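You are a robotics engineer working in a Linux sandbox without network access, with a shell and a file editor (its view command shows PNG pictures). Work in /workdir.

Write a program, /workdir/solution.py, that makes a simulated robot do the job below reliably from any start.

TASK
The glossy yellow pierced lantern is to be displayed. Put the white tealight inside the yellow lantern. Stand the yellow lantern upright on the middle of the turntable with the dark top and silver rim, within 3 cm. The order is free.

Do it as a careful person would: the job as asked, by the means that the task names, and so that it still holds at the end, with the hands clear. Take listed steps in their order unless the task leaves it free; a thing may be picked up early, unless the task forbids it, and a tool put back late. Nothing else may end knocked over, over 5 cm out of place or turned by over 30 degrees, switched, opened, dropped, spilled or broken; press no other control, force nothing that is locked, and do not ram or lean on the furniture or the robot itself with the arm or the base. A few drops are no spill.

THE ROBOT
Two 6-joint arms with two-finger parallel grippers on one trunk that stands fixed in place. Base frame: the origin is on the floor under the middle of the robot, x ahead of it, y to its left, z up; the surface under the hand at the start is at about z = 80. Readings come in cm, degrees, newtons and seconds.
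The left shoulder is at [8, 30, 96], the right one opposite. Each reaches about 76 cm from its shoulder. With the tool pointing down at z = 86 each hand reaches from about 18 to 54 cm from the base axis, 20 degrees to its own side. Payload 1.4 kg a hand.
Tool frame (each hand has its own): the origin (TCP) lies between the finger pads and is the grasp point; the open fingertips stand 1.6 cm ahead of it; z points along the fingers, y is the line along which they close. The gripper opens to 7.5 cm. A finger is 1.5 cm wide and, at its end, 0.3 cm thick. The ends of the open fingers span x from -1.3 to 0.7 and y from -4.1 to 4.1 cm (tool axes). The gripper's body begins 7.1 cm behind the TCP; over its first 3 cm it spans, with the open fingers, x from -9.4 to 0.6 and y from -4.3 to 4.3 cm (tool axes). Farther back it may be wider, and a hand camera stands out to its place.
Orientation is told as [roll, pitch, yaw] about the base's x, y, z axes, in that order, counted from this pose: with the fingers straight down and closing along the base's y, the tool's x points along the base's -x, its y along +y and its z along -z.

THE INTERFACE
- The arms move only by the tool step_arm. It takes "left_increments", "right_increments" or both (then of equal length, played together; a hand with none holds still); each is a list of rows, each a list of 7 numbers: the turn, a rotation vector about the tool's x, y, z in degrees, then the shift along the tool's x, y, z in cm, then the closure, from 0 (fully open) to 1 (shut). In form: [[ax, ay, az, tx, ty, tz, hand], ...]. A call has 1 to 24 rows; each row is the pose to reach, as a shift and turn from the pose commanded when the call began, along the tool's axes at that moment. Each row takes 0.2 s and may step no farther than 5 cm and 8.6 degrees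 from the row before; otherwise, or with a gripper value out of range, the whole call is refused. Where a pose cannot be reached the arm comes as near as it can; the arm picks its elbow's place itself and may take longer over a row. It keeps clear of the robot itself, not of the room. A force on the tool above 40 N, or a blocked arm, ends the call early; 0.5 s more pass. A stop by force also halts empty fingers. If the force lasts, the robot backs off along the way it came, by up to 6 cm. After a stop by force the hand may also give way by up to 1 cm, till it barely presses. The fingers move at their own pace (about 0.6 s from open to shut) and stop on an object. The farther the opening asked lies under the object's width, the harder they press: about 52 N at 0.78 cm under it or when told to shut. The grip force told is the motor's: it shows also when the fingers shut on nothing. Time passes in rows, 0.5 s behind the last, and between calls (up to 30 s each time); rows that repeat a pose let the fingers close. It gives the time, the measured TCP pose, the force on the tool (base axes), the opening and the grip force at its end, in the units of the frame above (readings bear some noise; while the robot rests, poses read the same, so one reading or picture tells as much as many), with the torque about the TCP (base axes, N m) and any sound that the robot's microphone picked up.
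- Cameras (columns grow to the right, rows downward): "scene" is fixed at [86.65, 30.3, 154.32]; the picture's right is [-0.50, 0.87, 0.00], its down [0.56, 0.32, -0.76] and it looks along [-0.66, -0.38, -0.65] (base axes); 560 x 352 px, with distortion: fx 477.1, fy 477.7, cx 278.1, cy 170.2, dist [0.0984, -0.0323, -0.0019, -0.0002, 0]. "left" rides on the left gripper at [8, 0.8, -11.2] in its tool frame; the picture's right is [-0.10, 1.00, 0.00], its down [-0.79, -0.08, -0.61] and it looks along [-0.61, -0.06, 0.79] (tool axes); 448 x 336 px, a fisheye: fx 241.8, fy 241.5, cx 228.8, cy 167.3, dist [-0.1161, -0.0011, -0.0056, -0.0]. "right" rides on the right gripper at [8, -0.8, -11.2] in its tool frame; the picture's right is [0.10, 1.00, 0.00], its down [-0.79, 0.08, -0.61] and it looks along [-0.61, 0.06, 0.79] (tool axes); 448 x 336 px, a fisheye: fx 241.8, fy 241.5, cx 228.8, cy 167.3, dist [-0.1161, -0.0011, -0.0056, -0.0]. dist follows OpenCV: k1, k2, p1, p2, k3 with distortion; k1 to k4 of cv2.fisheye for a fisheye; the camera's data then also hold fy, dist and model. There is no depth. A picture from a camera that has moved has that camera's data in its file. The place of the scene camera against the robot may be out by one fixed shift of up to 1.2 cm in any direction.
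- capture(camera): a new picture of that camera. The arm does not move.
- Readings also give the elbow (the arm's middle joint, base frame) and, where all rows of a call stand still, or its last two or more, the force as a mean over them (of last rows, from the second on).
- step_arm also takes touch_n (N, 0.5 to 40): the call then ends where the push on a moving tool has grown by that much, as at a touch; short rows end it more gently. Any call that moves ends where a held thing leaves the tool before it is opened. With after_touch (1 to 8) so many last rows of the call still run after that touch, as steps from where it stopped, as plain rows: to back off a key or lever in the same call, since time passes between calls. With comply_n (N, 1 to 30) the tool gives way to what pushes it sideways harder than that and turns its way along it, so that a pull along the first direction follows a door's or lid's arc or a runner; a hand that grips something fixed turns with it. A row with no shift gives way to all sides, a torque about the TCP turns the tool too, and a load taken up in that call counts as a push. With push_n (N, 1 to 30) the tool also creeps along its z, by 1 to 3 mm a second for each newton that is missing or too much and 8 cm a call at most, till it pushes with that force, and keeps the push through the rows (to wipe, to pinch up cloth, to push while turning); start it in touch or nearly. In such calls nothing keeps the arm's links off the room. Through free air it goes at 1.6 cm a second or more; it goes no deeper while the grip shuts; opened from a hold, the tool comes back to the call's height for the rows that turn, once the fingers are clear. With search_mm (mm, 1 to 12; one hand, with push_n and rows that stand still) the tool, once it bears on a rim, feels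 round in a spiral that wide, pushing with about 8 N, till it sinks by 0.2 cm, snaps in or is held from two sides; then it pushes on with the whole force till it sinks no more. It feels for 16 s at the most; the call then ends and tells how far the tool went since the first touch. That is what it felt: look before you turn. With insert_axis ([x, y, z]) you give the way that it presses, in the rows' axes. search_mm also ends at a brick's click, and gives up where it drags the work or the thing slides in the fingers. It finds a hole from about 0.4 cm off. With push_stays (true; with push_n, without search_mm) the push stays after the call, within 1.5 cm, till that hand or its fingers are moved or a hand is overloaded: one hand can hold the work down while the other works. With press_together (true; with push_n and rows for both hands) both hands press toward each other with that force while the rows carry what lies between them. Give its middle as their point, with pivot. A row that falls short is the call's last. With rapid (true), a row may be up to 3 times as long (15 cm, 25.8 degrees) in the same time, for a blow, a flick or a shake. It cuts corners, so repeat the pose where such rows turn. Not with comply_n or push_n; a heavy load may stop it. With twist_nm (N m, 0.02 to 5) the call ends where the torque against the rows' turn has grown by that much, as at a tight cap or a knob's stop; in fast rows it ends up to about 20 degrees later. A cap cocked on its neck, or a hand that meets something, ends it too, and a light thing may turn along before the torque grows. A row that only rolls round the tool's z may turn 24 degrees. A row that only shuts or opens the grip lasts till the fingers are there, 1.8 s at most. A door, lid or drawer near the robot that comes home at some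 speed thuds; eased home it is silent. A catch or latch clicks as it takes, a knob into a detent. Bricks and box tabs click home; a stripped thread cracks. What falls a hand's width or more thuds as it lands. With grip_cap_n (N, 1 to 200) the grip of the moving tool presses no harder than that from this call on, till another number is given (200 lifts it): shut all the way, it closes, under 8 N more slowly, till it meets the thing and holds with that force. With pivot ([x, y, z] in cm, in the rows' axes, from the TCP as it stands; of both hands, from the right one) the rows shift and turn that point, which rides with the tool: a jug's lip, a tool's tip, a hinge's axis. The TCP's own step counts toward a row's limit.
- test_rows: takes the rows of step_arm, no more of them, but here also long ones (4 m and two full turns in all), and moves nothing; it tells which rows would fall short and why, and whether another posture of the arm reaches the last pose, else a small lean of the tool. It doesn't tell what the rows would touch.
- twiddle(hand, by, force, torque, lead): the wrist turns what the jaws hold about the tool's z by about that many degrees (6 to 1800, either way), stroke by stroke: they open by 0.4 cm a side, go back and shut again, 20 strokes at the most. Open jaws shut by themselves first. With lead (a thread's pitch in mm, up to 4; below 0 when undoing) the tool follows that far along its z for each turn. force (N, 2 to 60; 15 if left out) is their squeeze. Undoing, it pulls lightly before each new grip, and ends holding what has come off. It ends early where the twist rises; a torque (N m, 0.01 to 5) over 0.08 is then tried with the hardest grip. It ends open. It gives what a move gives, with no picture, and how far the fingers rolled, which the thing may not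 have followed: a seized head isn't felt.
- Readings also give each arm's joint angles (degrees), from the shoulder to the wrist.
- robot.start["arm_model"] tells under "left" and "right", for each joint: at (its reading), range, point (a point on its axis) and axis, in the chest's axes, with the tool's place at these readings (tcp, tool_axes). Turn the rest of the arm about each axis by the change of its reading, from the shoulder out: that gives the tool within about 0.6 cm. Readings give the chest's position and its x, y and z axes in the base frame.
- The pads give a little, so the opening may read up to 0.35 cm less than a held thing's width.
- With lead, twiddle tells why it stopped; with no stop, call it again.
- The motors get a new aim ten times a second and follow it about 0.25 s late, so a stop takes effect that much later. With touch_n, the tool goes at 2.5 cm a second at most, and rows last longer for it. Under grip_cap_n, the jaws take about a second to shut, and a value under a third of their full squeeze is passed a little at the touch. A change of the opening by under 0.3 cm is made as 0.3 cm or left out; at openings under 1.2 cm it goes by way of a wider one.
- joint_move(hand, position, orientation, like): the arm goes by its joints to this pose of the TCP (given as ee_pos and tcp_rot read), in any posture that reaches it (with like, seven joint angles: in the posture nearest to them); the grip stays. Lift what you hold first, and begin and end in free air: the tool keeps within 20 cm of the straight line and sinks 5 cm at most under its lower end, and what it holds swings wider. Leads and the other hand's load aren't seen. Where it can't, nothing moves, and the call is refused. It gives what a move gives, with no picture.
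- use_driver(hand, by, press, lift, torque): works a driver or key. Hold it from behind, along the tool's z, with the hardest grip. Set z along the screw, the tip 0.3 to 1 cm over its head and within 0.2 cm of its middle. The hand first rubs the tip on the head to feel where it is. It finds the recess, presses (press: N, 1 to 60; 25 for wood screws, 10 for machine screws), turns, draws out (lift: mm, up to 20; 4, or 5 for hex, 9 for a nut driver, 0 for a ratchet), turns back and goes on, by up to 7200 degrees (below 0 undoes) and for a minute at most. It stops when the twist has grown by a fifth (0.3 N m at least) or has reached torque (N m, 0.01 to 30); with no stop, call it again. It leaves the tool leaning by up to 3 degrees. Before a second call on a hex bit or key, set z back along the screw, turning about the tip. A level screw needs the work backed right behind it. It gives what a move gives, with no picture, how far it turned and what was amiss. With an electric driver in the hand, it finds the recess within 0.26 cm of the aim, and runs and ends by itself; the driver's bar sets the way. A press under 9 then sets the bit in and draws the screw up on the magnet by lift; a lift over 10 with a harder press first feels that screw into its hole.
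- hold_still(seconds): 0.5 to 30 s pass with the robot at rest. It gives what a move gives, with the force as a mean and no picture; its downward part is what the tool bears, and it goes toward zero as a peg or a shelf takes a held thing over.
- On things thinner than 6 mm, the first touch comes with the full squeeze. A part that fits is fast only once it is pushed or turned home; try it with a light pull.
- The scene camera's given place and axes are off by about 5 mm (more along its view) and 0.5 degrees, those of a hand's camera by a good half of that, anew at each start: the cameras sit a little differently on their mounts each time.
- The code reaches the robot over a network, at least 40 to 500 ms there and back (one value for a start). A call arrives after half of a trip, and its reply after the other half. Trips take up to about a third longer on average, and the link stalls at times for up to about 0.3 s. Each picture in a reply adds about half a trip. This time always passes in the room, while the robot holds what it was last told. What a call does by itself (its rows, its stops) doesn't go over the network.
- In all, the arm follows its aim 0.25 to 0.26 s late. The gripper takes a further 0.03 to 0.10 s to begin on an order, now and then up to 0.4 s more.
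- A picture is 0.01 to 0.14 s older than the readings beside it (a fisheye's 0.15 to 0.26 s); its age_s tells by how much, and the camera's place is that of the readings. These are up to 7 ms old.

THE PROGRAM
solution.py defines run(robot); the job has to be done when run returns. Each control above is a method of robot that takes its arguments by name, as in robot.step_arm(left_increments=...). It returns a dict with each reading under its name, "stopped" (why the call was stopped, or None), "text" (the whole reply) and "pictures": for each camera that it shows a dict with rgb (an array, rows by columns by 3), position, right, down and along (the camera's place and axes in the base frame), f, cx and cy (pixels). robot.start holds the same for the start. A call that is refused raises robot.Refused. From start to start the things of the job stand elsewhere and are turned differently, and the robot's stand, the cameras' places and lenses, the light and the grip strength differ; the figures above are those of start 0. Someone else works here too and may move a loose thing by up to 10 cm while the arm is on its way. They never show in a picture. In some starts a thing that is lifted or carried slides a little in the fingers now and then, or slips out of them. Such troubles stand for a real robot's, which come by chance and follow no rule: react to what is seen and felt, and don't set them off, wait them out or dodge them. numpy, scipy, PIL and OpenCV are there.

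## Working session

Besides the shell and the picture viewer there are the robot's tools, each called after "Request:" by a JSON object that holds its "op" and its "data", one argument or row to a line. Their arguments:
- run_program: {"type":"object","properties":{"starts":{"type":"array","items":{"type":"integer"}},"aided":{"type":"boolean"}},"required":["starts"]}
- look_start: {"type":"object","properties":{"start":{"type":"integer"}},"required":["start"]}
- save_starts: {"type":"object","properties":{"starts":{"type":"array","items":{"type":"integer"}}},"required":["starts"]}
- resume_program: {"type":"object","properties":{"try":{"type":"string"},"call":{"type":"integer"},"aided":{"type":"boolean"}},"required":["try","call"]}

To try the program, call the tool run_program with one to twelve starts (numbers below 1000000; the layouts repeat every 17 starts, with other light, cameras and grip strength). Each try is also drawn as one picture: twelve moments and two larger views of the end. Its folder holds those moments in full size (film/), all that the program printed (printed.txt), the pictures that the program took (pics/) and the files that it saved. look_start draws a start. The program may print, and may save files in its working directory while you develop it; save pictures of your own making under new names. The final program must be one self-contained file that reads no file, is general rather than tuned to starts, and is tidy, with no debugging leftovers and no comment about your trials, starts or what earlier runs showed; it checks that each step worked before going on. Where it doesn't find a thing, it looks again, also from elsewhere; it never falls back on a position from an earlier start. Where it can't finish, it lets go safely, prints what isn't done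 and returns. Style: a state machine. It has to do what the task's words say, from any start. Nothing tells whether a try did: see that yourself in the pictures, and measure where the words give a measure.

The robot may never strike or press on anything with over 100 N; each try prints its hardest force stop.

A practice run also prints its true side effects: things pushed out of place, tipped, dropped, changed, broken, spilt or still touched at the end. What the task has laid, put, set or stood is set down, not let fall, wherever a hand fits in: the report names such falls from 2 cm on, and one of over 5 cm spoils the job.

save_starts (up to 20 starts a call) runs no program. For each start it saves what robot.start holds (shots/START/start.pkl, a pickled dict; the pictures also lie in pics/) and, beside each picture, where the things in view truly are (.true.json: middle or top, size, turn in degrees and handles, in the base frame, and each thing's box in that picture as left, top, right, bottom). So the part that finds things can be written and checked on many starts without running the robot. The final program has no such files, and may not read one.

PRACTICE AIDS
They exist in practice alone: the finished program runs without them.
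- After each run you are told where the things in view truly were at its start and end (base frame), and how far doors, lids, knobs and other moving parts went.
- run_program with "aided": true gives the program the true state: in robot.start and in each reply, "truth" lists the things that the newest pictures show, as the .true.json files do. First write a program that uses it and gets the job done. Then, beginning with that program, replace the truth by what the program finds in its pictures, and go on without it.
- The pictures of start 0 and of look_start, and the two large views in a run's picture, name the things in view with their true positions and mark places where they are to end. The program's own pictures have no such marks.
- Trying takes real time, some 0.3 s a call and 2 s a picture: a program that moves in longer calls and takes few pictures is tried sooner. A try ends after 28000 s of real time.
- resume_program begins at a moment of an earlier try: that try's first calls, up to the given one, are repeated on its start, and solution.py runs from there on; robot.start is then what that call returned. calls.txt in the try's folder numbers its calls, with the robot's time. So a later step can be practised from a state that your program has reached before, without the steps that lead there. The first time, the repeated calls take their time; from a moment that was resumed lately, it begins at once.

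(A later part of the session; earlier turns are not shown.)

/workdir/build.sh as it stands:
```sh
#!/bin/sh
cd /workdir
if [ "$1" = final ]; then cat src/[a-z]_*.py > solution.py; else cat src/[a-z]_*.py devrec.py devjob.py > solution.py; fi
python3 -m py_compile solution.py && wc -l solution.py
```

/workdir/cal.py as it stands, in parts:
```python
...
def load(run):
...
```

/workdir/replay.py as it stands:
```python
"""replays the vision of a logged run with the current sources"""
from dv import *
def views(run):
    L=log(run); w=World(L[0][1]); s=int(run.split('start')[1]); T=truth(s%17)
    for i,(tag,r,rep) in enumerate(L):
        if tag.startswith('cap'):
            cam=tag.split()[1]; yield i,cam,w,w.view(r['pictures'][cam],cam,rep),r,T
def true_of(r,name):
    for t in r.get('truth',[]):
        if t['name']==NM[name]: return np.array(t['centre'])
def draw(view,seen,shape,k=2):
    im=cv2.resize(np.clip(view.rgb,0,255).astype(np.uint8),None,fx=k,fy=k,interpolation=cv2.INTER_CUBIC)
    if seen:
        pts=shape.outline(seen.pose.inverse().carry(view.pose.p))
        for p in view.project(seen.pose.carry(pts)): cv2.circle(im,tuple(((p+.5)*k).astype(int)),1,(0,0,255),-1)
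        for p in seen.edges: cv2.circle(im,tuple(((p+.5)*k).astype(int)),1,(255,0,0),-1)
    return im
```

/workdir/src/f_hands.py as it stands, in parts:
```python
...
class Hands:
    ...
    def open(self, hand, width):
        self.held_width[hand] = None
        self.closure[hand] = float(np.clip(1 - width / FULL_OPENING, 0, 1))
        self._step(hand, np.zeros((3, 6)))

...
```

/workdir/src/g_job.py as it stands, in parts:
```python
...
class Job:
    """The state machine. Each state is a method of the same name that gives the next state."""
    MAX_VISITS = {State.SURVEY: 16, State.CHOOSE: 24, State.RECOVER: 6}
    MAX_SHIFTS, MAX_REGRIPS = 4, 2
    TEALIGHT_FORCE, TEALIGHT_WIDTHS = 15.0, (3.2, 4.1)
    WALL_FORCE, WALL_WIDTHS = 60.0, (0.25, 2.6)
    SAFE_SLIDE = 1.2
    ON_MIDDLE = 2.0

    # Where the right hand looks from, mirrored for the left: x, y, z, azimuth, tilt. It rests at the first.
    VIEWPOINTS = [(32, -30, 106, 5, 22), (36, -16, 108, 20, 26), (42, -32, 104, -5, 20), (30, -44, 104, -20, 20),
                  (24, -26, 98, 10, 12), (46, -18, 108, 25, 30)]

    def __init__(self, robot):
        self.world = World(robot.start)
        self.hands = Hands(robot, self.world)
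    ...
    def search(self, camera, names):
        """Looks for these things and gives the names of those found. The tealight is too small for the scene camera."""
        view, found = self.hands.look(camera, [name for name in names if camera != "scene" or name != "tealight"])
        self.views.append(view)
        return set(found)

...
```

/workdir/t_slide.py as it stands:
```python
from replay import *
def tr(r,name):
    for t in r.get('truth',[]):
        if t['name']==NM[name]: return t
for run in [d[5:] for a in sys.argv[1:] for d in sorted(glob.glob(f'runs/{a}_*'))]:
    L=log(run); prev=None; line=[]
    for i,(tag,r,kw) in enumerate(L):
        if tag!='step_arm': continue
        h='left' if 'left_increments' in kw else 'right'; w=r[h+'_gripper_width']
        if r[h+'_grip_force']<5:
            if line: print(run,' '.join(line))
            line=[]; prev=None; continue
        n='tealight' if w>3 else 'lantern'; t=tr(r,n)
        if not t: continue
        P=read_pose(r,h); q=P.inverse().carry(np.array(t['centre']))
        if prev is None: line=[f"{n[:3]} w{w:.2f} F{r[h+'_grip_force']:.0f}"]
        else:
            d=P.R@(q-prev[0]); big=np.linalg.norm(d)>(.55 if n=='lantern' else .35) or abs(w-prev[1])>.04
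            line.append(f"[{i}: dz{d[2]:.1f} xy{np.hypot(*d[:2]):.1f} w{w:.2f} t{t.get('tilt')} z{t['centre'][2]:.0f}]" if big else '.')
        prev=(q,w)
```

Request:
{"op": "run_program", "data": {
  "starts": [2,11,7,4],
  "aided": true
}}

```text
start 2: the program ran to its end; ended at 183 s after 126 calls; force stops 0; side effects: lantern was dropped, not set down; pierced lantern was let fall 6 cm into its place; picture: runs/011_start2/film.png
truly, at the start (base frame, cm): tealight middle [37.3, -31.8, 80.8], turned 168.0 degrees; pierced lantern middle [47.8, -19.4, 84.5], turned 37.0 degrees; top of the turntable top [52.0, 10.0, 92.5], turned -90.0 degrees; turntable platter middle [52.0, 10.0, 91.9], turned to -0.0 degrees (shut 0.0, open 90.0); turntable base middle [52.0, 10.0, 85.1], turned -90.0 degrees; rolling pin middle [63.5, -24.0, 82.8], turned -90.0 degrees; wooden rib middle [68.0, 32.3, 80.3], turned -20.0 degrees; bisque test tile middle [62.0, -52.0, 80.4], turned -90.0 degrees; large ball of soft clay middle [70.0, 16.0, 83.4]; cut-out clay disc middle [73.0, -23.0, 80.9], turned -90.0 degrees; stirring stick middle [40.0, -66.0, 80.2], turned -92.0 degrees; cut-out clay disc middle [75.0, -25.0, 80.9], turned -90.0 degrees; scrap dish middle [75.0, -23.0, 81.8], turned -90.0 degrees; cordless drill middle [70.8, 49.9, 89.3], turned 10.0 degrees; clay board middle [70.5, 10.0, 80.6], turned -88.0 degrees; cut-out clay disc middle [75.0, -21.0, 80.9], turned -90.0 degrees
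truly, at the end (base frame, cm): tealight middle [37.3, -31.8, 80.8], turned 168.0 degrees; pierced lantern middle [51.4, -23.2, 85.7], turned 55.0 degrees; top of the turntable top [52.0, 10.0, 92.5], turned -90.0 degrees; rolling pin middle [63.5, -24.0, 82.8], turned -90.0 degrees; cut-out clay disc middle [73.0, -23.0, 80.9], turned -90.0 degrees; scrap dish middle [75.0, -23.0, 81.8], turned -90.0 degrees; cut-out clay disc middle [75.0, -21.0, 80.9], turned -90.0 degrees; cut-out clay disc middle [75.0, -25.0, 80.9], turned -90.0 degrees; turntable platter middle [52.0, 10.0, 91.9], turned to -0.0 degrees (shut 0.0, open 90.0); cut-out clay disc middle [77.0, -23.0, 80.9], turned -90.0 degrees; turntable base middle [52.0, 10.0, 85.1], turned -90.0 degrees; small ball of soft clay middle [71.0, 4.5, 83.1]; pierced leather-hard cup middle [77.0, -40.0, 84.5], turned -50.0 degrees; bisque test tile middle [62.0, -52.0, 80.4], turned -90.0 degrees; clay board middle [70.5, 10.0, 80.6], turned -88.0 degrees; wooden rib middle [68.0, 32.3, 80.3], turned -20.0 degrees
truly, parts that move: turntable platter turns from 0 (shut) to 90 (open) degrees: -0 at the start, -0 to -0 on the way, -0 at the end; drill direction selector slides from -4 (shut) to 4 (open) mm: 4 at the start, 4 to 4 on the way, 4 at the end; drill trigger slides from 0 (shut) to 8 (open) mm: -0 at the start, -0 to -0 on the way, -0 at the end; drill clutch ring turns from 0 (shut) to 320 (open) degrees: 320.4 at the start, 320.4 to 320.4 on the way, 320.4 at the end
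The lantern is not where it was; looking for it.
mishap what the hand held has slipped out

start 11: the program ran to its end; ended at 91 s after 53 calls; force stops 0; side effects: lantern is still touched; picture: runs/011_start11/film.png
truly, at the start (base frame, cm): tealight middle [37.4, -18.9, 80.8], turned -31.0 degrees; pierced lantern middle [39.6, -5.4, 84.5], turned 102.0 degrees; top of the turntable top [52.0, 20.0, 92.5], turned -90.0 degrees; turntable platter middle [52.0, 20.0, 91.9], turned to -0.0 degrees (shut 0.0, open 90.0); turntable base middle [52.0, 20.0, 85.1], turned -90.0 degrees; bisque test tile middle [62.0, -42.0, 80.4], turned -90.0 degrees; stirring stick middle [40.0, -56.0, 80.2], turned -92.0 degrees; liner brush middle [48.3, -56.0, 80.5], turned -89.0 degrees; mop brush middle [45.0, -56.0, 80.5], turned -92.0 degrees; rolling pin middle [63.5, -14.0, 82.8], turned -90.0 degrees; round brush middle [51.6, -56.0, 80.5], turned -86.0 degrees; bisque test tile middle [62.0, -52.0, 80.4], turned -90.0 degrees; pierced leather-hard cup middle [77.0, -30.0, 84.5], turned -50.0 degrees; large ball of soft clay middle [70.0, 26.0, 83.4]; wooden rib middle [68.0, 42.3, 80.3], turned -20.0 degrees; clay board middle [70.5, 20.0, 80.6], turned -88.0 degrees
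truly, at the end (base frame, cm): tealight middle [37.4, -18.9, 80.8], turned -31.0 degrees; pierced lantern middle [45.2, -1.2, 85.8], turned 90.0 degrees; top of the turntable top [52.0, 20.0, 92.5], turned -90.0 degrees; rolling pin middle [63.5, -14.0, 82.8], turned -90.0 degrees; turntable platter middle [52.0, 20.0, 91.9], turned to -0.0 degrees (shut 0.0, open 90.0); turntable base middle [52.0, 20.0, 85.1], turned -90.0 degrees; scrap dish middle [75.0, -13.0, 81.8], turned -90.0 degrees; cut-out clay disc middle [77.0, -13.0, 80.9], turned -90.0 degrees; clay board middle [70.5, 20.0, 80.6], turned -88.0 degrees; pierced leather-hard cup middle [77.0, -30.0, 84.5], turned -50.0 degrees; bisque test tile middle [62.0, -42.0, 80.4], turned -90.0 degrees
truly, parts that move: turntable platter turns from 0 (shut) to 90 (open) degrees: -0 at the start, -0 to -0 on the way, -0 at the end
The lantern is not where it was; looking for it.
mishap the arm was stopped: stopped in row 4 (right hand): the held thing left the tool; the commanded pose is now the measured one

start 7: the program crashed; ended at 60 s after 43 calls; force stops 0; side effects: none; picture: runs/011_start7/film.png
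truly, at the start (base frame, cm): tealight middle [40.8, -19.2, 80.8], turned 86.0 degrees; pierced lantern middle [44.9, -7.0, 84.5], turned -148.0 degrees; top of the turntable top [52.0, 15.0, 92.5], turned -90.0 degrees; turntable platter middle [52.0, 15.0, 91.9], turned to -0.0 degrees (shut 0.0, open 90.0); turntable base middle [52.0, 15.0, 85.1], turned -90.0 degrees; rolling pin middle [63.5, -19.0, 82.8], turned -90.0 degrees; bisque test tile middle [62.0, -47.0, 80.4], turned -90.0 degrees; stirring stick middle [40.0, -61.0, 80.2], turned -92.0 degrees; liner brush middle [48.3, -61.0, 80.5], turned -89.0 degrees; mop brush middle [45.0, -61.0, 80.5], turned -92.0 degrees; bisque test tile middle [62.0, -57.0, 80.4], turned -90.0 degrees; round brush middle [51.6, -61.0, 80.5], turned -86.0 degrees; cut-out clay disc middle [73.0, -18.0, 80.9], turned -90.0 degrees; cut-out clay disc middle [75.0, -20.0, 80.9], turned -90.0 degrees; pierced leather-hard cup middle [77.0, -35.0, 84.5], turned -50.0 degrees; scrap dish middle [75.0, -18.0, 81.8], turned -90.0 degrees
truly, at the end (base frame, cm): tealight middle [40.8, -19.2, 80.8], turned 86.0 degrees; pierced lantern middle [51.4, -2.9, 85.6], turned -144.0 degrees; top of the turntable top [52.0, 15.0, 92.5], turned -48.0 degrees; rolling pin middle [63.5, -19.0, 82.8], turned -90.0 degrees; turntable platter middle [52.0, 15.0, 91.9], turned to 42.6 degrees (shut 0.0, open 90.0); turntable base middle [52.0, 15.0, 85.1], turned -90.0 degrees; cut-out clay disc middle [73.0, -18.0, 80.9], turned -90.0 degrees; cut-out clay disc middle [75.0, -16.0, 80.9], turned -90.0 degrees; scrap dish middle [75.0, -18.0, 81.8], turned -90.0 degrees; cut-out clay disc middle [77.0, -18.0, 80.9], turned -90.0 degrees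; clay board middle [70.5, 15.0, 80.6], turned -88.0 degrees; large ball of soft clay middle [70.0, 21.0, 83.4]; pierced leather-hard cup middle [77.0, -35.0, 84.5], turned -50.0 degrees; bisque test tile middle [62.0, -47.0, 80.4], turned -90.0 degrees; wooden rib middle [68.0, 37.3, 80.3], turned -20.0 degrees
truly, parts that move: turntable platter turns from 0 (shut) to 90 (open) degrees: -0 at the start, -0 to 47.9 on the way, 42.6 at the end
The lantern is not where it was; looking for it.
Traceback (most recent call last):
  File "solution.py", line 1414, in run
    _exp(rec)
    ~~~~^^^^^
  File "solution.py", line 1399, in _exp
    nxt = job.take_lantern()
  File "solution.py", line 1369, in g
    try: return f(self)
                ~^^^^^^
  File "solution.py", line 1116, in take_lantern
    instead = self.approach("lantern", lambda place: rim_pinch(place, plan.take, plan.tilt, plan.side), (9.5, 7.0, 5.2))
  File "solution.py", line 1268, in approach
    raise Mishap("the lantern does not stand upright")
<run_path>.Mishap: the lantern does not stand upright

start 4: the program ran to its end; ended at 218 s after 159 calls; force stops 0; side effects: none; picture: runs/011_start4/film.png
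truly, at the start (base frame, cm): tealight middle [56.3, -15.7, 80.8], turned 67.0 degrees; pierced lantern middle [45.2, -9.3, 84.5], turned -126.0 degrees; top of the turntable top [52.0, 15.0, 92.5], turned -90.0 degrees; turntable platter middle [52.0, 15.0, 91.9], turned to -0.0 degrees (shut 0.0, open 90.0); rolling pin middle [63.5, -19.0, 82.8], turned -90.0 degrees; turntable base middle [52.0, 15.0, 85.1], turned -90.0 degrees; bisque test tile middle [62.0, -47.0, 80.4], turned -90.0 degrees; stirring stick middle [40.0, -61.0, 80.2], turned -92.0 degrees; liner brush middle [48.3, -61.0, 80.5], turned -89.0 degrees; mop brush middle [45.0, -61.0, 80.5], turned -92.0 degrees; bisque test tile middle [62.0, -57.0, 80.4], turned -90.0 degrees; round brush middle [51.6, -61.0, 80.5], turned -86.0 degrees; pierced leather-hard cup middle [77.0, -35.0, 84.5], turned -50.0 degrees; scrap dish middle [75.0, -18.0, 81.8], turned -90.0 degrees; wooden rib middle [68.0, 37.3, 80.3], turned -20.0 degrees; large ball of soft clay middle [70.0, 21.0, 83.4]
truly, at the end (base frame, cm): tealight middle [56.3, -15.7, 80.8], turned 67.0 degrees; pierced lantern middle [45.7, -9.3, 84.5], turned -140.0 degrees; top of the turntable top [52.0, 15.0, 92.5], turned -90.0 degrees; rolling pin middle [63.5, -19.0, 82.8], turned -90.0 degrees; turntable platter middle [52.0, 15.0, 91.9], turned to -0.0 degrees (shut 0.0, open 90.0); scrap dish middle [75.0, -18.0, 81.8], turned -90.0 degrees; turntable base middle [52.0, 15.0, 85.1], turned -90.0 degrees; cut-out clay disc middle [77.0, -18.0, 80.9], turned -90.0 degrees; small ball of soft clay middle [71.0, 9.5, 83.1]; pierced leather-hard cup middle [77.0, -35.0, 84.5], turned -50.0 degrees; bisque test tile middle [62.0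, -47.0, 80.4], turned -90.0 degrees; clay board middle [70.5, 15.0, 80.6], turned -88.0 degrees; large ball of soft clay middle [70.0, 21.0, 83.4]; wooden rib middle [68.0, 37.3, 80.3], turned -20.0 degrees
truly, parts that move: turntable platter turns from 0 (shut) to 90 (open) degrees: -0 at the start, -0 to -0 on the way, -0 at the end
```

```bash
cd /workdir; python3 t_slide.py 011; for s in 2 11 7 4; do echo start $s; grep -E '== plan|EXC' runs/011_start$s/dev.txt; done; python3 summ.py 011 | grep -o 'MOVED[^ ]*'
```

```text
011_start11 lan w0.94 F24 . . . . . . . . . .
011_start2 lan w0.97 F56
011_start2 lan w0.77 F56 . . . . . . . .
011_start2 lan w0.99 F19 [51: dz-1.7 xy0.2 w0.81 t2 z86] [52: dz-0.4 xy0.2 w0.73 t3 z97] . . . . . . . .
011_start2 lan w0.95 F32 [76: dz-2.6 xy0.0 w0.70 t3 z85] . . . . . . . .
011_start2 lan w0.95 F56 . . . . . . . . . .
011_start4 lan w0.99 F33 . . . . . . . . . . .
011_start4 lan w0.88 F58 . . . . . . . . . .
011_start4 lan w1.02 F27 . . . . . . . . . . .
011_start4 lan w0.95 F34 . . . . . . . . . .
011_start4 lan w0.88 F58 . . . . . . . . . . .
011_start4 lan w0.99 F26 . . . . . . . . . .
011_start7 lan w1.29 F15 [27: dz-0.3 xy0.2 w1.22 t1 z86] [28: dz-1.7 xy1.5 w0.84 t5 z97] . . [31: dz0.6 xy0.4 w0.80 t23 z96] [33: dz0.6 xy1.9 w0.84 t35 z86] . . [36: dz0.1 xy0.6 w0.95 t35 z86] .
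start 2
== plan X right tilt 20 take 13 put 13 room 5.5 side 1 60.0
== plan X right tilt 20 take 7 put 7 room 6.3 side 1 60.0
== plan X right tilt 20 take 7 put 7 room 6.6 side 1 18.0
== plan X right tilt 20 take 7 put 7 room 6.7 side 1 35.0
== plan X right tilt 20 take 7 put 7 room 6.6 side 1 60.0
== plan X right tilt 20 take 7 put 7 room 6.6 side 1 18.0
start 11
== plan X right tilt 20 take 37 put 37 room 5.3 side 1 18.0
== plan X right tilt 20 take 29 put 29 room 3.1 side -1 18.0
== plan X right tilt 20 take 29 put 29 room 3.2 side -1 35.0
start 7
== plan X right tilt 20 take 30 put 30 room 4.0 side -1 18.0
== plan X right tilt 45 take 30 put 30 room 2.6 side -1 18.0
== plan X right tilt 30 take -5 put -5 room 2.8 side -1 35.0
== EXC Mishap('the lantern does not stand upright')
start 4
== plan X right tilt 20 take 28 put 28 room 5.8 side -1 35.0
== plan X right tilt 20 take 28 put 28 room 5.7 side -1 60.0
== plan X right tilt 20 take 28 put 28 room 5.6 side -1 18.0
== plan X right tilt 20 take 28 put 28 room 5.6 side -1 35.0
== plan X right tilt 20 take 28 put 28 room 5.7 side -1 60.0
== plan X right tilt 20 take 28 put 28 room 5.7 side -1 18.0
MOVED-lan4.7@9
MOVED-lan6.7@10
MOVED-lan1.0@12
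MOVED-lan2.6@39
MOVED-lan2.7@41
MOVED-lan2.8@8
MOVED-lan5.5@10
```

```bash
cd /workdir; ls runs/010_start11 runs/011_start2; for d in runs/0*; do if grep -q 'left the tool' $d/dev.txt 2>/dev/null; then echo $d; grep -n -B6 'left the tool' $d/dev.txt | grep -v 'miss\|saw' | cut -c1-420; fi; done
```

```text
runs/010_start11:
calls.txt
dev.txt
film
film.png
log.pkl
pics
printed.txt
solution.py

runs/011_start2:
calls.txt
dev.txt
film
film.png
log.pkl
pics
printed.txt
solution.py
runs/007_start3
109-51 l 1 [-0.51 -0.01 -0.19  1.  ]  -> [42.27, -13.91, 89.27] [-3.6, -41.8, -66.6] F [4.1, -3.8, -1.0] w 0.8 29.9   t 72.0 tea[47.0, -10.1, 82.1]/1 lan[46.6, -11.1, 85.1]/1
111-52 capture left log 52 tea[47.0, -10.1, 82.1]/1 lan[46.6, -11.1, 85.1]/1
113-== in_hand  [4.62 5.48 5.71] mid [ 45.7  -11.17  85.03] lean [-3.03  2.01]
114:53 l 10 [-10.05  -0.6  -11.18   1.  ]  -> [42.58, -14.26, 102.89] [-4.2, -42.7, -66.7] F [-0.6, 1.4, -0.5] w 0.0 0.0 stopped in row 8 (left hand): the held thing left the tool; the commanded pose is now the measured one ["left hand out of reach, approached as far as the arm can: row 8 (row 8: the arm can't take that pose from this posture; short by 0.7 cm and 0.0 degrees)", 'stopped in row 8 (left hand): the held
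runs/010_start11
157-== LIFT_LANTERN
158-72 l 4 [-1.8   0.76 -4.42  1.  ]  -> [42.81, -1.15, 87.02] [7.7, -24.7, -54.2] F [0.0, -0.7, -4.5] w 0.98 55.1   t 120.1 tea[38.5, -4.3, 83.7]/4 lan[38.3, -4.3, 86.7]/4
160-73 capture left log 73 tea[38.6, -4.3, 83.7]/4 lan[38.3, -4.3, 86.7]/4
162-== in_hand slid 0.05 [ 2.82 -5.02  4.24] mid [38.   -5.   86.45] w 0.98 T [51.19 20.18 80.08]
163:74 l 10 [ -4.19   6.84 -12.58   1.  ]  -> [45.77, 2.75, 100.2] [8.8, -29.4, -54.4] F [1.0, 0.3, 0.9] w 0.0 40.7 stopped in row 9 (left hand): the held thing left the tool; the commanded pose is now the measured one ['heard: thud'] t 124.1 tea[47.1, 5.6, 82.4]/50 lan[45.8, 3.3, 85.5]/69
runs/011_start11
106-50 r 1 [ 0.21 -0.04  0.16  0.39]  -> [47.64, -3.61, 85.86] [-3.8, -24.0, 24.5] F [-3.3, -2.3, -0.6] w 4.58 0.1   t 84.3 tea[37.4, -18.9, 80.8]/0 lan[45.8, -0.9, 84.5]/0
108-51 r 5 [0. 0. 0. 1.] {'grip_cap_n': 35.0} -> [47.62, -3.88, 85.69] [-4.5, -23.4, 24.7] F [-1.6, -0.9, 1.1] w 0.98 31.5   t 87.6 tea[37.4, -18.9, 80.8]/0 lan[46.0, -0.5, 84.6]/3
109-52 capture right log 52 tea[37.4, -18.9, 80.8]/0 lan[46.0, -0.5, 84.6]/3
111-== in_hand slid 0.63 [0.84 5.26 4.67] mid [45.62 -0.45 84.24] w 0.98 T [50.8  20.25 79.92]
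112:53 r 4 [-1.58 -0.7  -4.51  1.  ]  -> [46.77, -4.66, 88.33] [-5.5, -20.2, 25.0] F [-1.2, -0.4, -1.3] w 0.77 37.0 stopped in row 4 (right hand): the held thing left the tool; the commanded pose is now the measured one  t 90.7 tea[37.4, -18.9, 80.8]/0 lan[45.2, -1.2, 85.8]/2
runs/011_start2
255-123 r 5 [0. 0. 0. 1.] {'grip_cap_n': 18.0} -> [49.16, -20.07, 84.38] [3.5, -17.9, 6.4] F [-1.4, -1.0, 0.2] w 0.99 23.7   t 178.7 tea[37.3, -31.8, 80.8]/0 lan[50.2, -24.7, 84.6]/3
256-124 capture right log 124 tea[37.3, -31.8, 80.8]/0 lan[50.2, -24.7, 84.6]/3
258-== in_hand slid 0.63 [ 1.01 -5.1   4.64] mid [ 51.4  -25.1   84.42] w 0.99 T [53.04  9.63 80.04]
259-125 r 4 [-1.2   0.77 -4.54  1.  ]  -> [48.19, -19.73, 87.35] [3.4, -15.4, 6.6] F [-0.3, -0.3, -5.2] w 0.99 22.7   t 180.6 tea[37.3, -31.8, 80.8]/0 lan[49.2, -24.3, 87.5]/4
261:126 r 8 [ -3.35  -1.31 -10.84   1.  ]  -> [48.93, -20.89, 97.08] [3.5, -18.8, 6.2] F [0.6, 0.6, 0.8] w 0.0 43.3 stopped in row 7 (right hand): the held thing left the tool; the commanded pose is now the measured one  t 183.0 tea[37.3, -31.8, 80.8]/0 lan[51.3, -23.7, 85.7]/35
```

View /workdir/runs/011_start2/film.png

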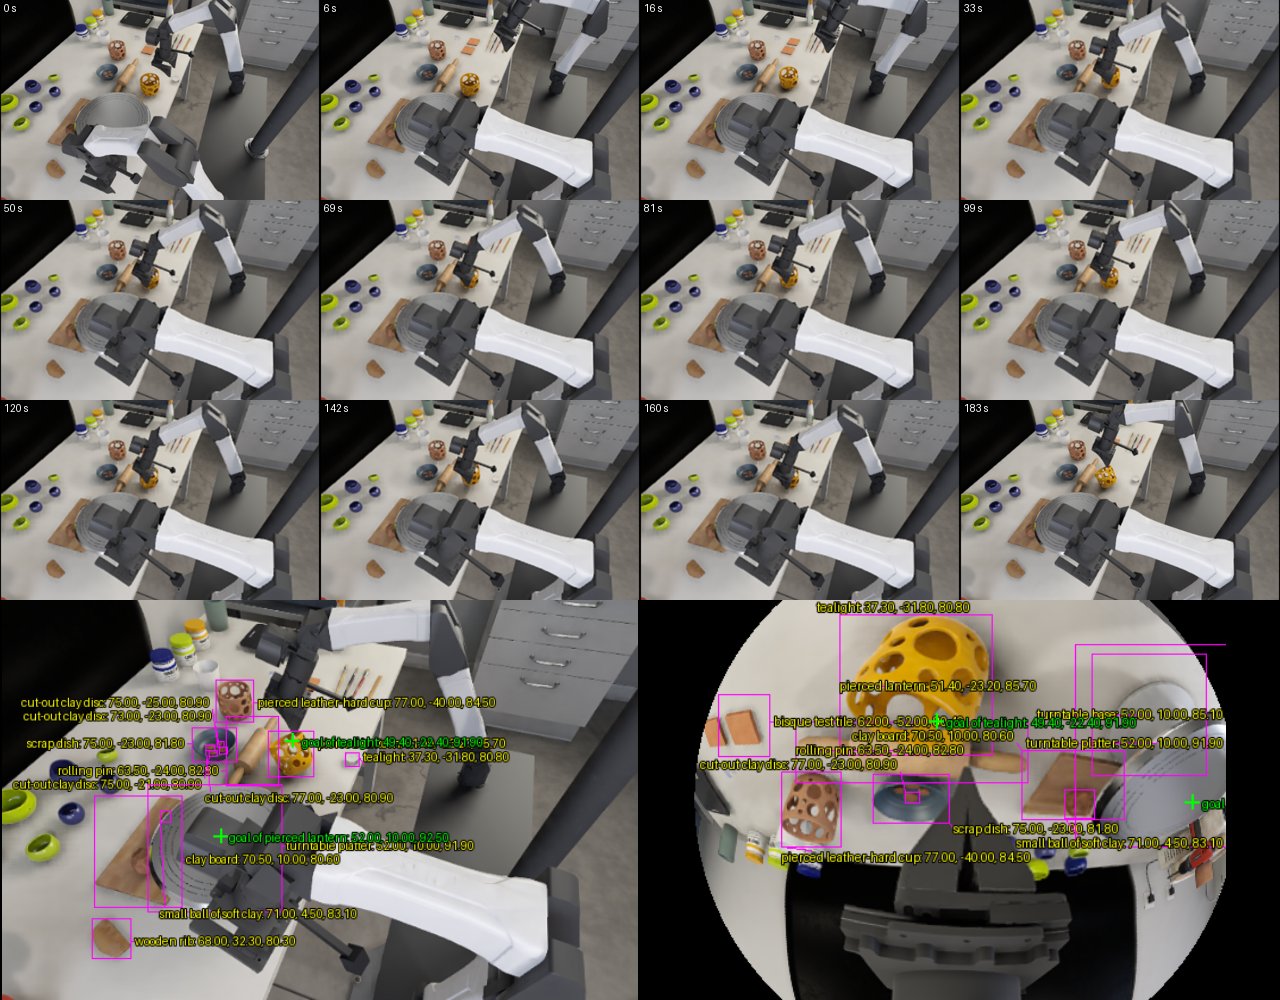

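```bash
cd /workdir; tail -5 runs/007_start3/dev.txt | cut -c1-200; cat > t_final.py <<'E'
import sys,glob,re,numpy as np,pickle
np.set_printoptions(precision=2,suppress=True)
def vec(s): return np.array([float(x) for x in re.findall(r'[-\d.]+',s)])
for d in [d for a in sys.argv[1:] for d in sorted(glob.glob(f'runs/{a}_*'))]:
    L=open(d+'/dev.txt').read().split('\n')
    T=[t for t in pickle.load(open(d+'/log.pkl','rb'))[0][1]['truth'] if t['name']=='top of the turntable'][0]['top']
    for i,l in enumerate(L):
        if l.startswith('== PUT_LANTERN'):
            out=[]; est={}; lan=None; chk=False
            for m in L[i+1:]:
                if m.startswith('== CHECK_L'): chk=True; out.append('|'); continue
                if m.startswith('== in_hand'):
                    out.append('Terr'+str((vec(m.split(' T ')[1])-T)[:2])); continue
                if m.startswith('=='): break
                g=re.search(r'lan\[([^\]]*)\]/(\d+)',m)
                if g:
                    lan=vec(g.group(1))
                    if not chk and 'capture' not in m: out.append(f"{lan[0]-T[0]:.1f},{lan[1]-T[1]:.1f},{lan[2]-97:.1f}/{g.group(2)}")
                if chk and 'saw' in m:
                    for n,p in re.findall(r'(turntable|lantern) \[([^\]]*)\]',m): est[n]=vec(p)
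                    out.append(''.join(n[0] for n in re.findall(r'(turntable|lantern) \[',m)) or '-')
            if len(est)==2: out.append(f"est{(est['lantern']-est['turntable'])[:2]} true{(lan-T)[:2]}")
            print(d[5:],' '.join(out))
E
python3 t_final.py 009 010
```

```text
211 capture left log 211 tea[52.9, -12.2, 81.7]/163 lan[53.3, -13.0, 85.0]/87
     saw lantern [ 53.03 -12.53  79.28] 0.60/1.00; err [-0.89  2.52 -3.48  1.58  0.01 -0.96]
== GIVE_UP
212 r 3 [0.  0.  0.  0.1]  -> [32.61, -30.06, 104.85] [0.9, -23.9, 2.4] F [2.4, 0.4, 2.8] w 6.74 0.1   t 342.9 tea[52.9, -12.2, 81.7]/163 lan[53.3, -13.0, 85.0]/87
213 l 3 [0. 0. 0. 0.]  -> [33.29, 30.4, 106.99] [1.9, -24.0, -8.3] F [-0.3, -0.2, -0.1] w 7.5 0.1   t 344.1 tea[52.9, -12.2, 81.7]/163 lan[53.3, -13.0, 85.0]/87
009_start15 -0.5,0.4,4.3/2 Terr[-1.38  0.57] -0.6,0.7,1.3/3 -0.6,0.7,0.3/3 -0.5,0.6,0.2/3 -0.5,0.6,0.2/3 -0.5,0.8,0.0/0 -0.5,0.8,0.0/0 | tl l l est[-0.4  0.8] true[-0.5  0.8]
009_start6 -0.3,0.2,3.7/3 Terr[-0.82  1.  ] 0.0,0.7,2.0/2 -0.3,0.9,0.8/1 -0.1,0.8,0.2/2 0.1,0.9,0.1/2 -0.1,1.0,0.1/2 0.1,0.9,0.0/0 0.1,0.9,0.0/0 | l l tl est[0.4  0.76] true[0.1 0.9]
010_start10 -0.2,0.7,3.3/2 Terr[0.56 0.55] 0.2,0.8,2.4/3 0.1,1.0,1.3/3 0.0,0.9,0.8/3 0.4,0.7,0.2/3 0.4,0.6,0.2/3 0.4,0.6,0.2/3 0.5,0.6,0.0/0 0.5,0.6,0.0/0 | l tl tl est[0.61 0.24] true[0.5 0.6]
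010_start12 0.4,-0.8,4.8/4 Terr[0.65 0.2 ] 1.1,-0.6,2.6/3 1.1,-0.5,1.6/3 1.0,-0.5,0.6/3 1.5,-0.5,0.2/4 1.5,-0.6,0.3/5 1.5,-0.6,0.3/5 1.6,-0.7,0.0/0 1.6,-0.7,0.0/0 | l tl t est[ 1.14 -0.7 ] true[ 1.6 -0.7]
010_start13 0.6,-0.6,3.8/14 Terr[0.8  0.04] -0.1,-0.2,1.3/13 -0.2,-0.2,0.7/14 0.0,-0.3,0.8/15 0.0,-0.3,0.8/15 0.0,-1.8,0.0/0 0.0,-1.8,0.0/0 | l tl tl est[-0.01 -1.93] true[ 0.  -1.8]
010_start14 -0.2,-0.1,3.7/3 Terr[ 0.77 -0.37] 0.3,0.1,2.9/5 0.1,0.5,2.2/4 0.1,0.5,1.6/4 0.0,0.5,0.8/4 0.2,0.4,0.2/4 0.4,0.3,0.3/5 0.4,0.3,0.3/5 0.7,0.2,0.0/0 0.7,0.2,0.0/0 | l t tl est[0.5  0.09] true[0.7 0.2]
010_start16 0.1,-1.3,3.5/1 Terr[ 0.19 -0.34] 0.0,-0.9,1.7/0 0.3,-0.9,1.4/0 0.2,-0.7,0.9/0 0.4,-0.8,0.6/1 0.4,-0.8,0.0/1 0.5,-0.9,0.0/1 0.5,-0.9,0.0/1 0.6,-0.9,0.0/0 0.6,-0.9,0.0/0 | l tl tl est[ 0.48 -0.67] true[ 0.6 -0.9]
010_start2 0.2,-1.1,4.0/11 Terr[0.52 0.65] -0.9,-0.3,2.6/10 -0.6,-0.1,1.9/11 -0.5,-0.1,1.3/11 -0.6,-0.1,0.8/11 -0.5,-0.1,0.7/11 -0.6,0.0,0.6/11 0.4,0.0,0.0/0 0.4,0.0,0.0/0 | l tl - est[0.3  0.17] true[0.4 0. ]
010_start4 -0.5,-0.3,3.8/7 Terr[-0.67 -0.12] -0.6,0.0,2.0/6 -0.5,-0.1,1.8/7 -0.5,-0.1,1.2/7 -0.5,-0.1,0.8/7 -0.3,-0.2,0.4/7 -0.1,-0.2,0.4/8 -0.1,-0.2,0.4/8 0.2,-0.6,0.0/0 0.2,-0.6,0.0/0 | l tl t est[ 0.53 -0.49] true[ 0.2 -0.6]
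010_start5 -0.1,-1.3,4.7/7 Terr[0.35 1.41] 1.0,-1.1,2.2/4 1.0,-1.0,1.3/4 1.1,-1.0,0.7/4 1.7,-1.0,0.2/4 1.8,-0.9,0.3/5 1.8,-0.9,0.3/5 2.0,-1.1,0.0/0 2.0,-1.1,0.0/0 | l t tl est[ 2.35 -1.11] true[ 2.  -1.1]
010_start5 0.9,0.0,4.1/5 Terr[-0.5   1.79] 0.3,-0.1,1.9/3 0.2,-0.2,1.1/3 0.2,-0.3,0.7/3 0.3,-0.4,0.5/4 0.2,-0.3,0.5/3 0.4,-0.3,0.0/0 0.4,-0.3,0.0/0 | l t tl est[ 0.77 -0.27] true[ 0.4 -0.3]
010_start7 -0.1,-0.9,3.6/9 Terr[ 0.67 -0.1 ] -0.6,-0.4,1.9/9 -0.7,-0.3,1.3/9 -0.6,-0.3,0.8/9 -0.5,-0.4,0.5/10 -0.5,-0.4,0.5/10 0.0,-0.8,0.0/0 0.0,-0.8,0.0/0 | l tl - est[ 0.19 -0.75] true[ 0.  -0.8]
```

```bash
cd /workdir; sed -i 's/    ON_MIDDLE = 2.0/    ON_MIDDLE = 2.3/' src/g_job.py; ./build.sh
```

```text
1384 solution.py
```

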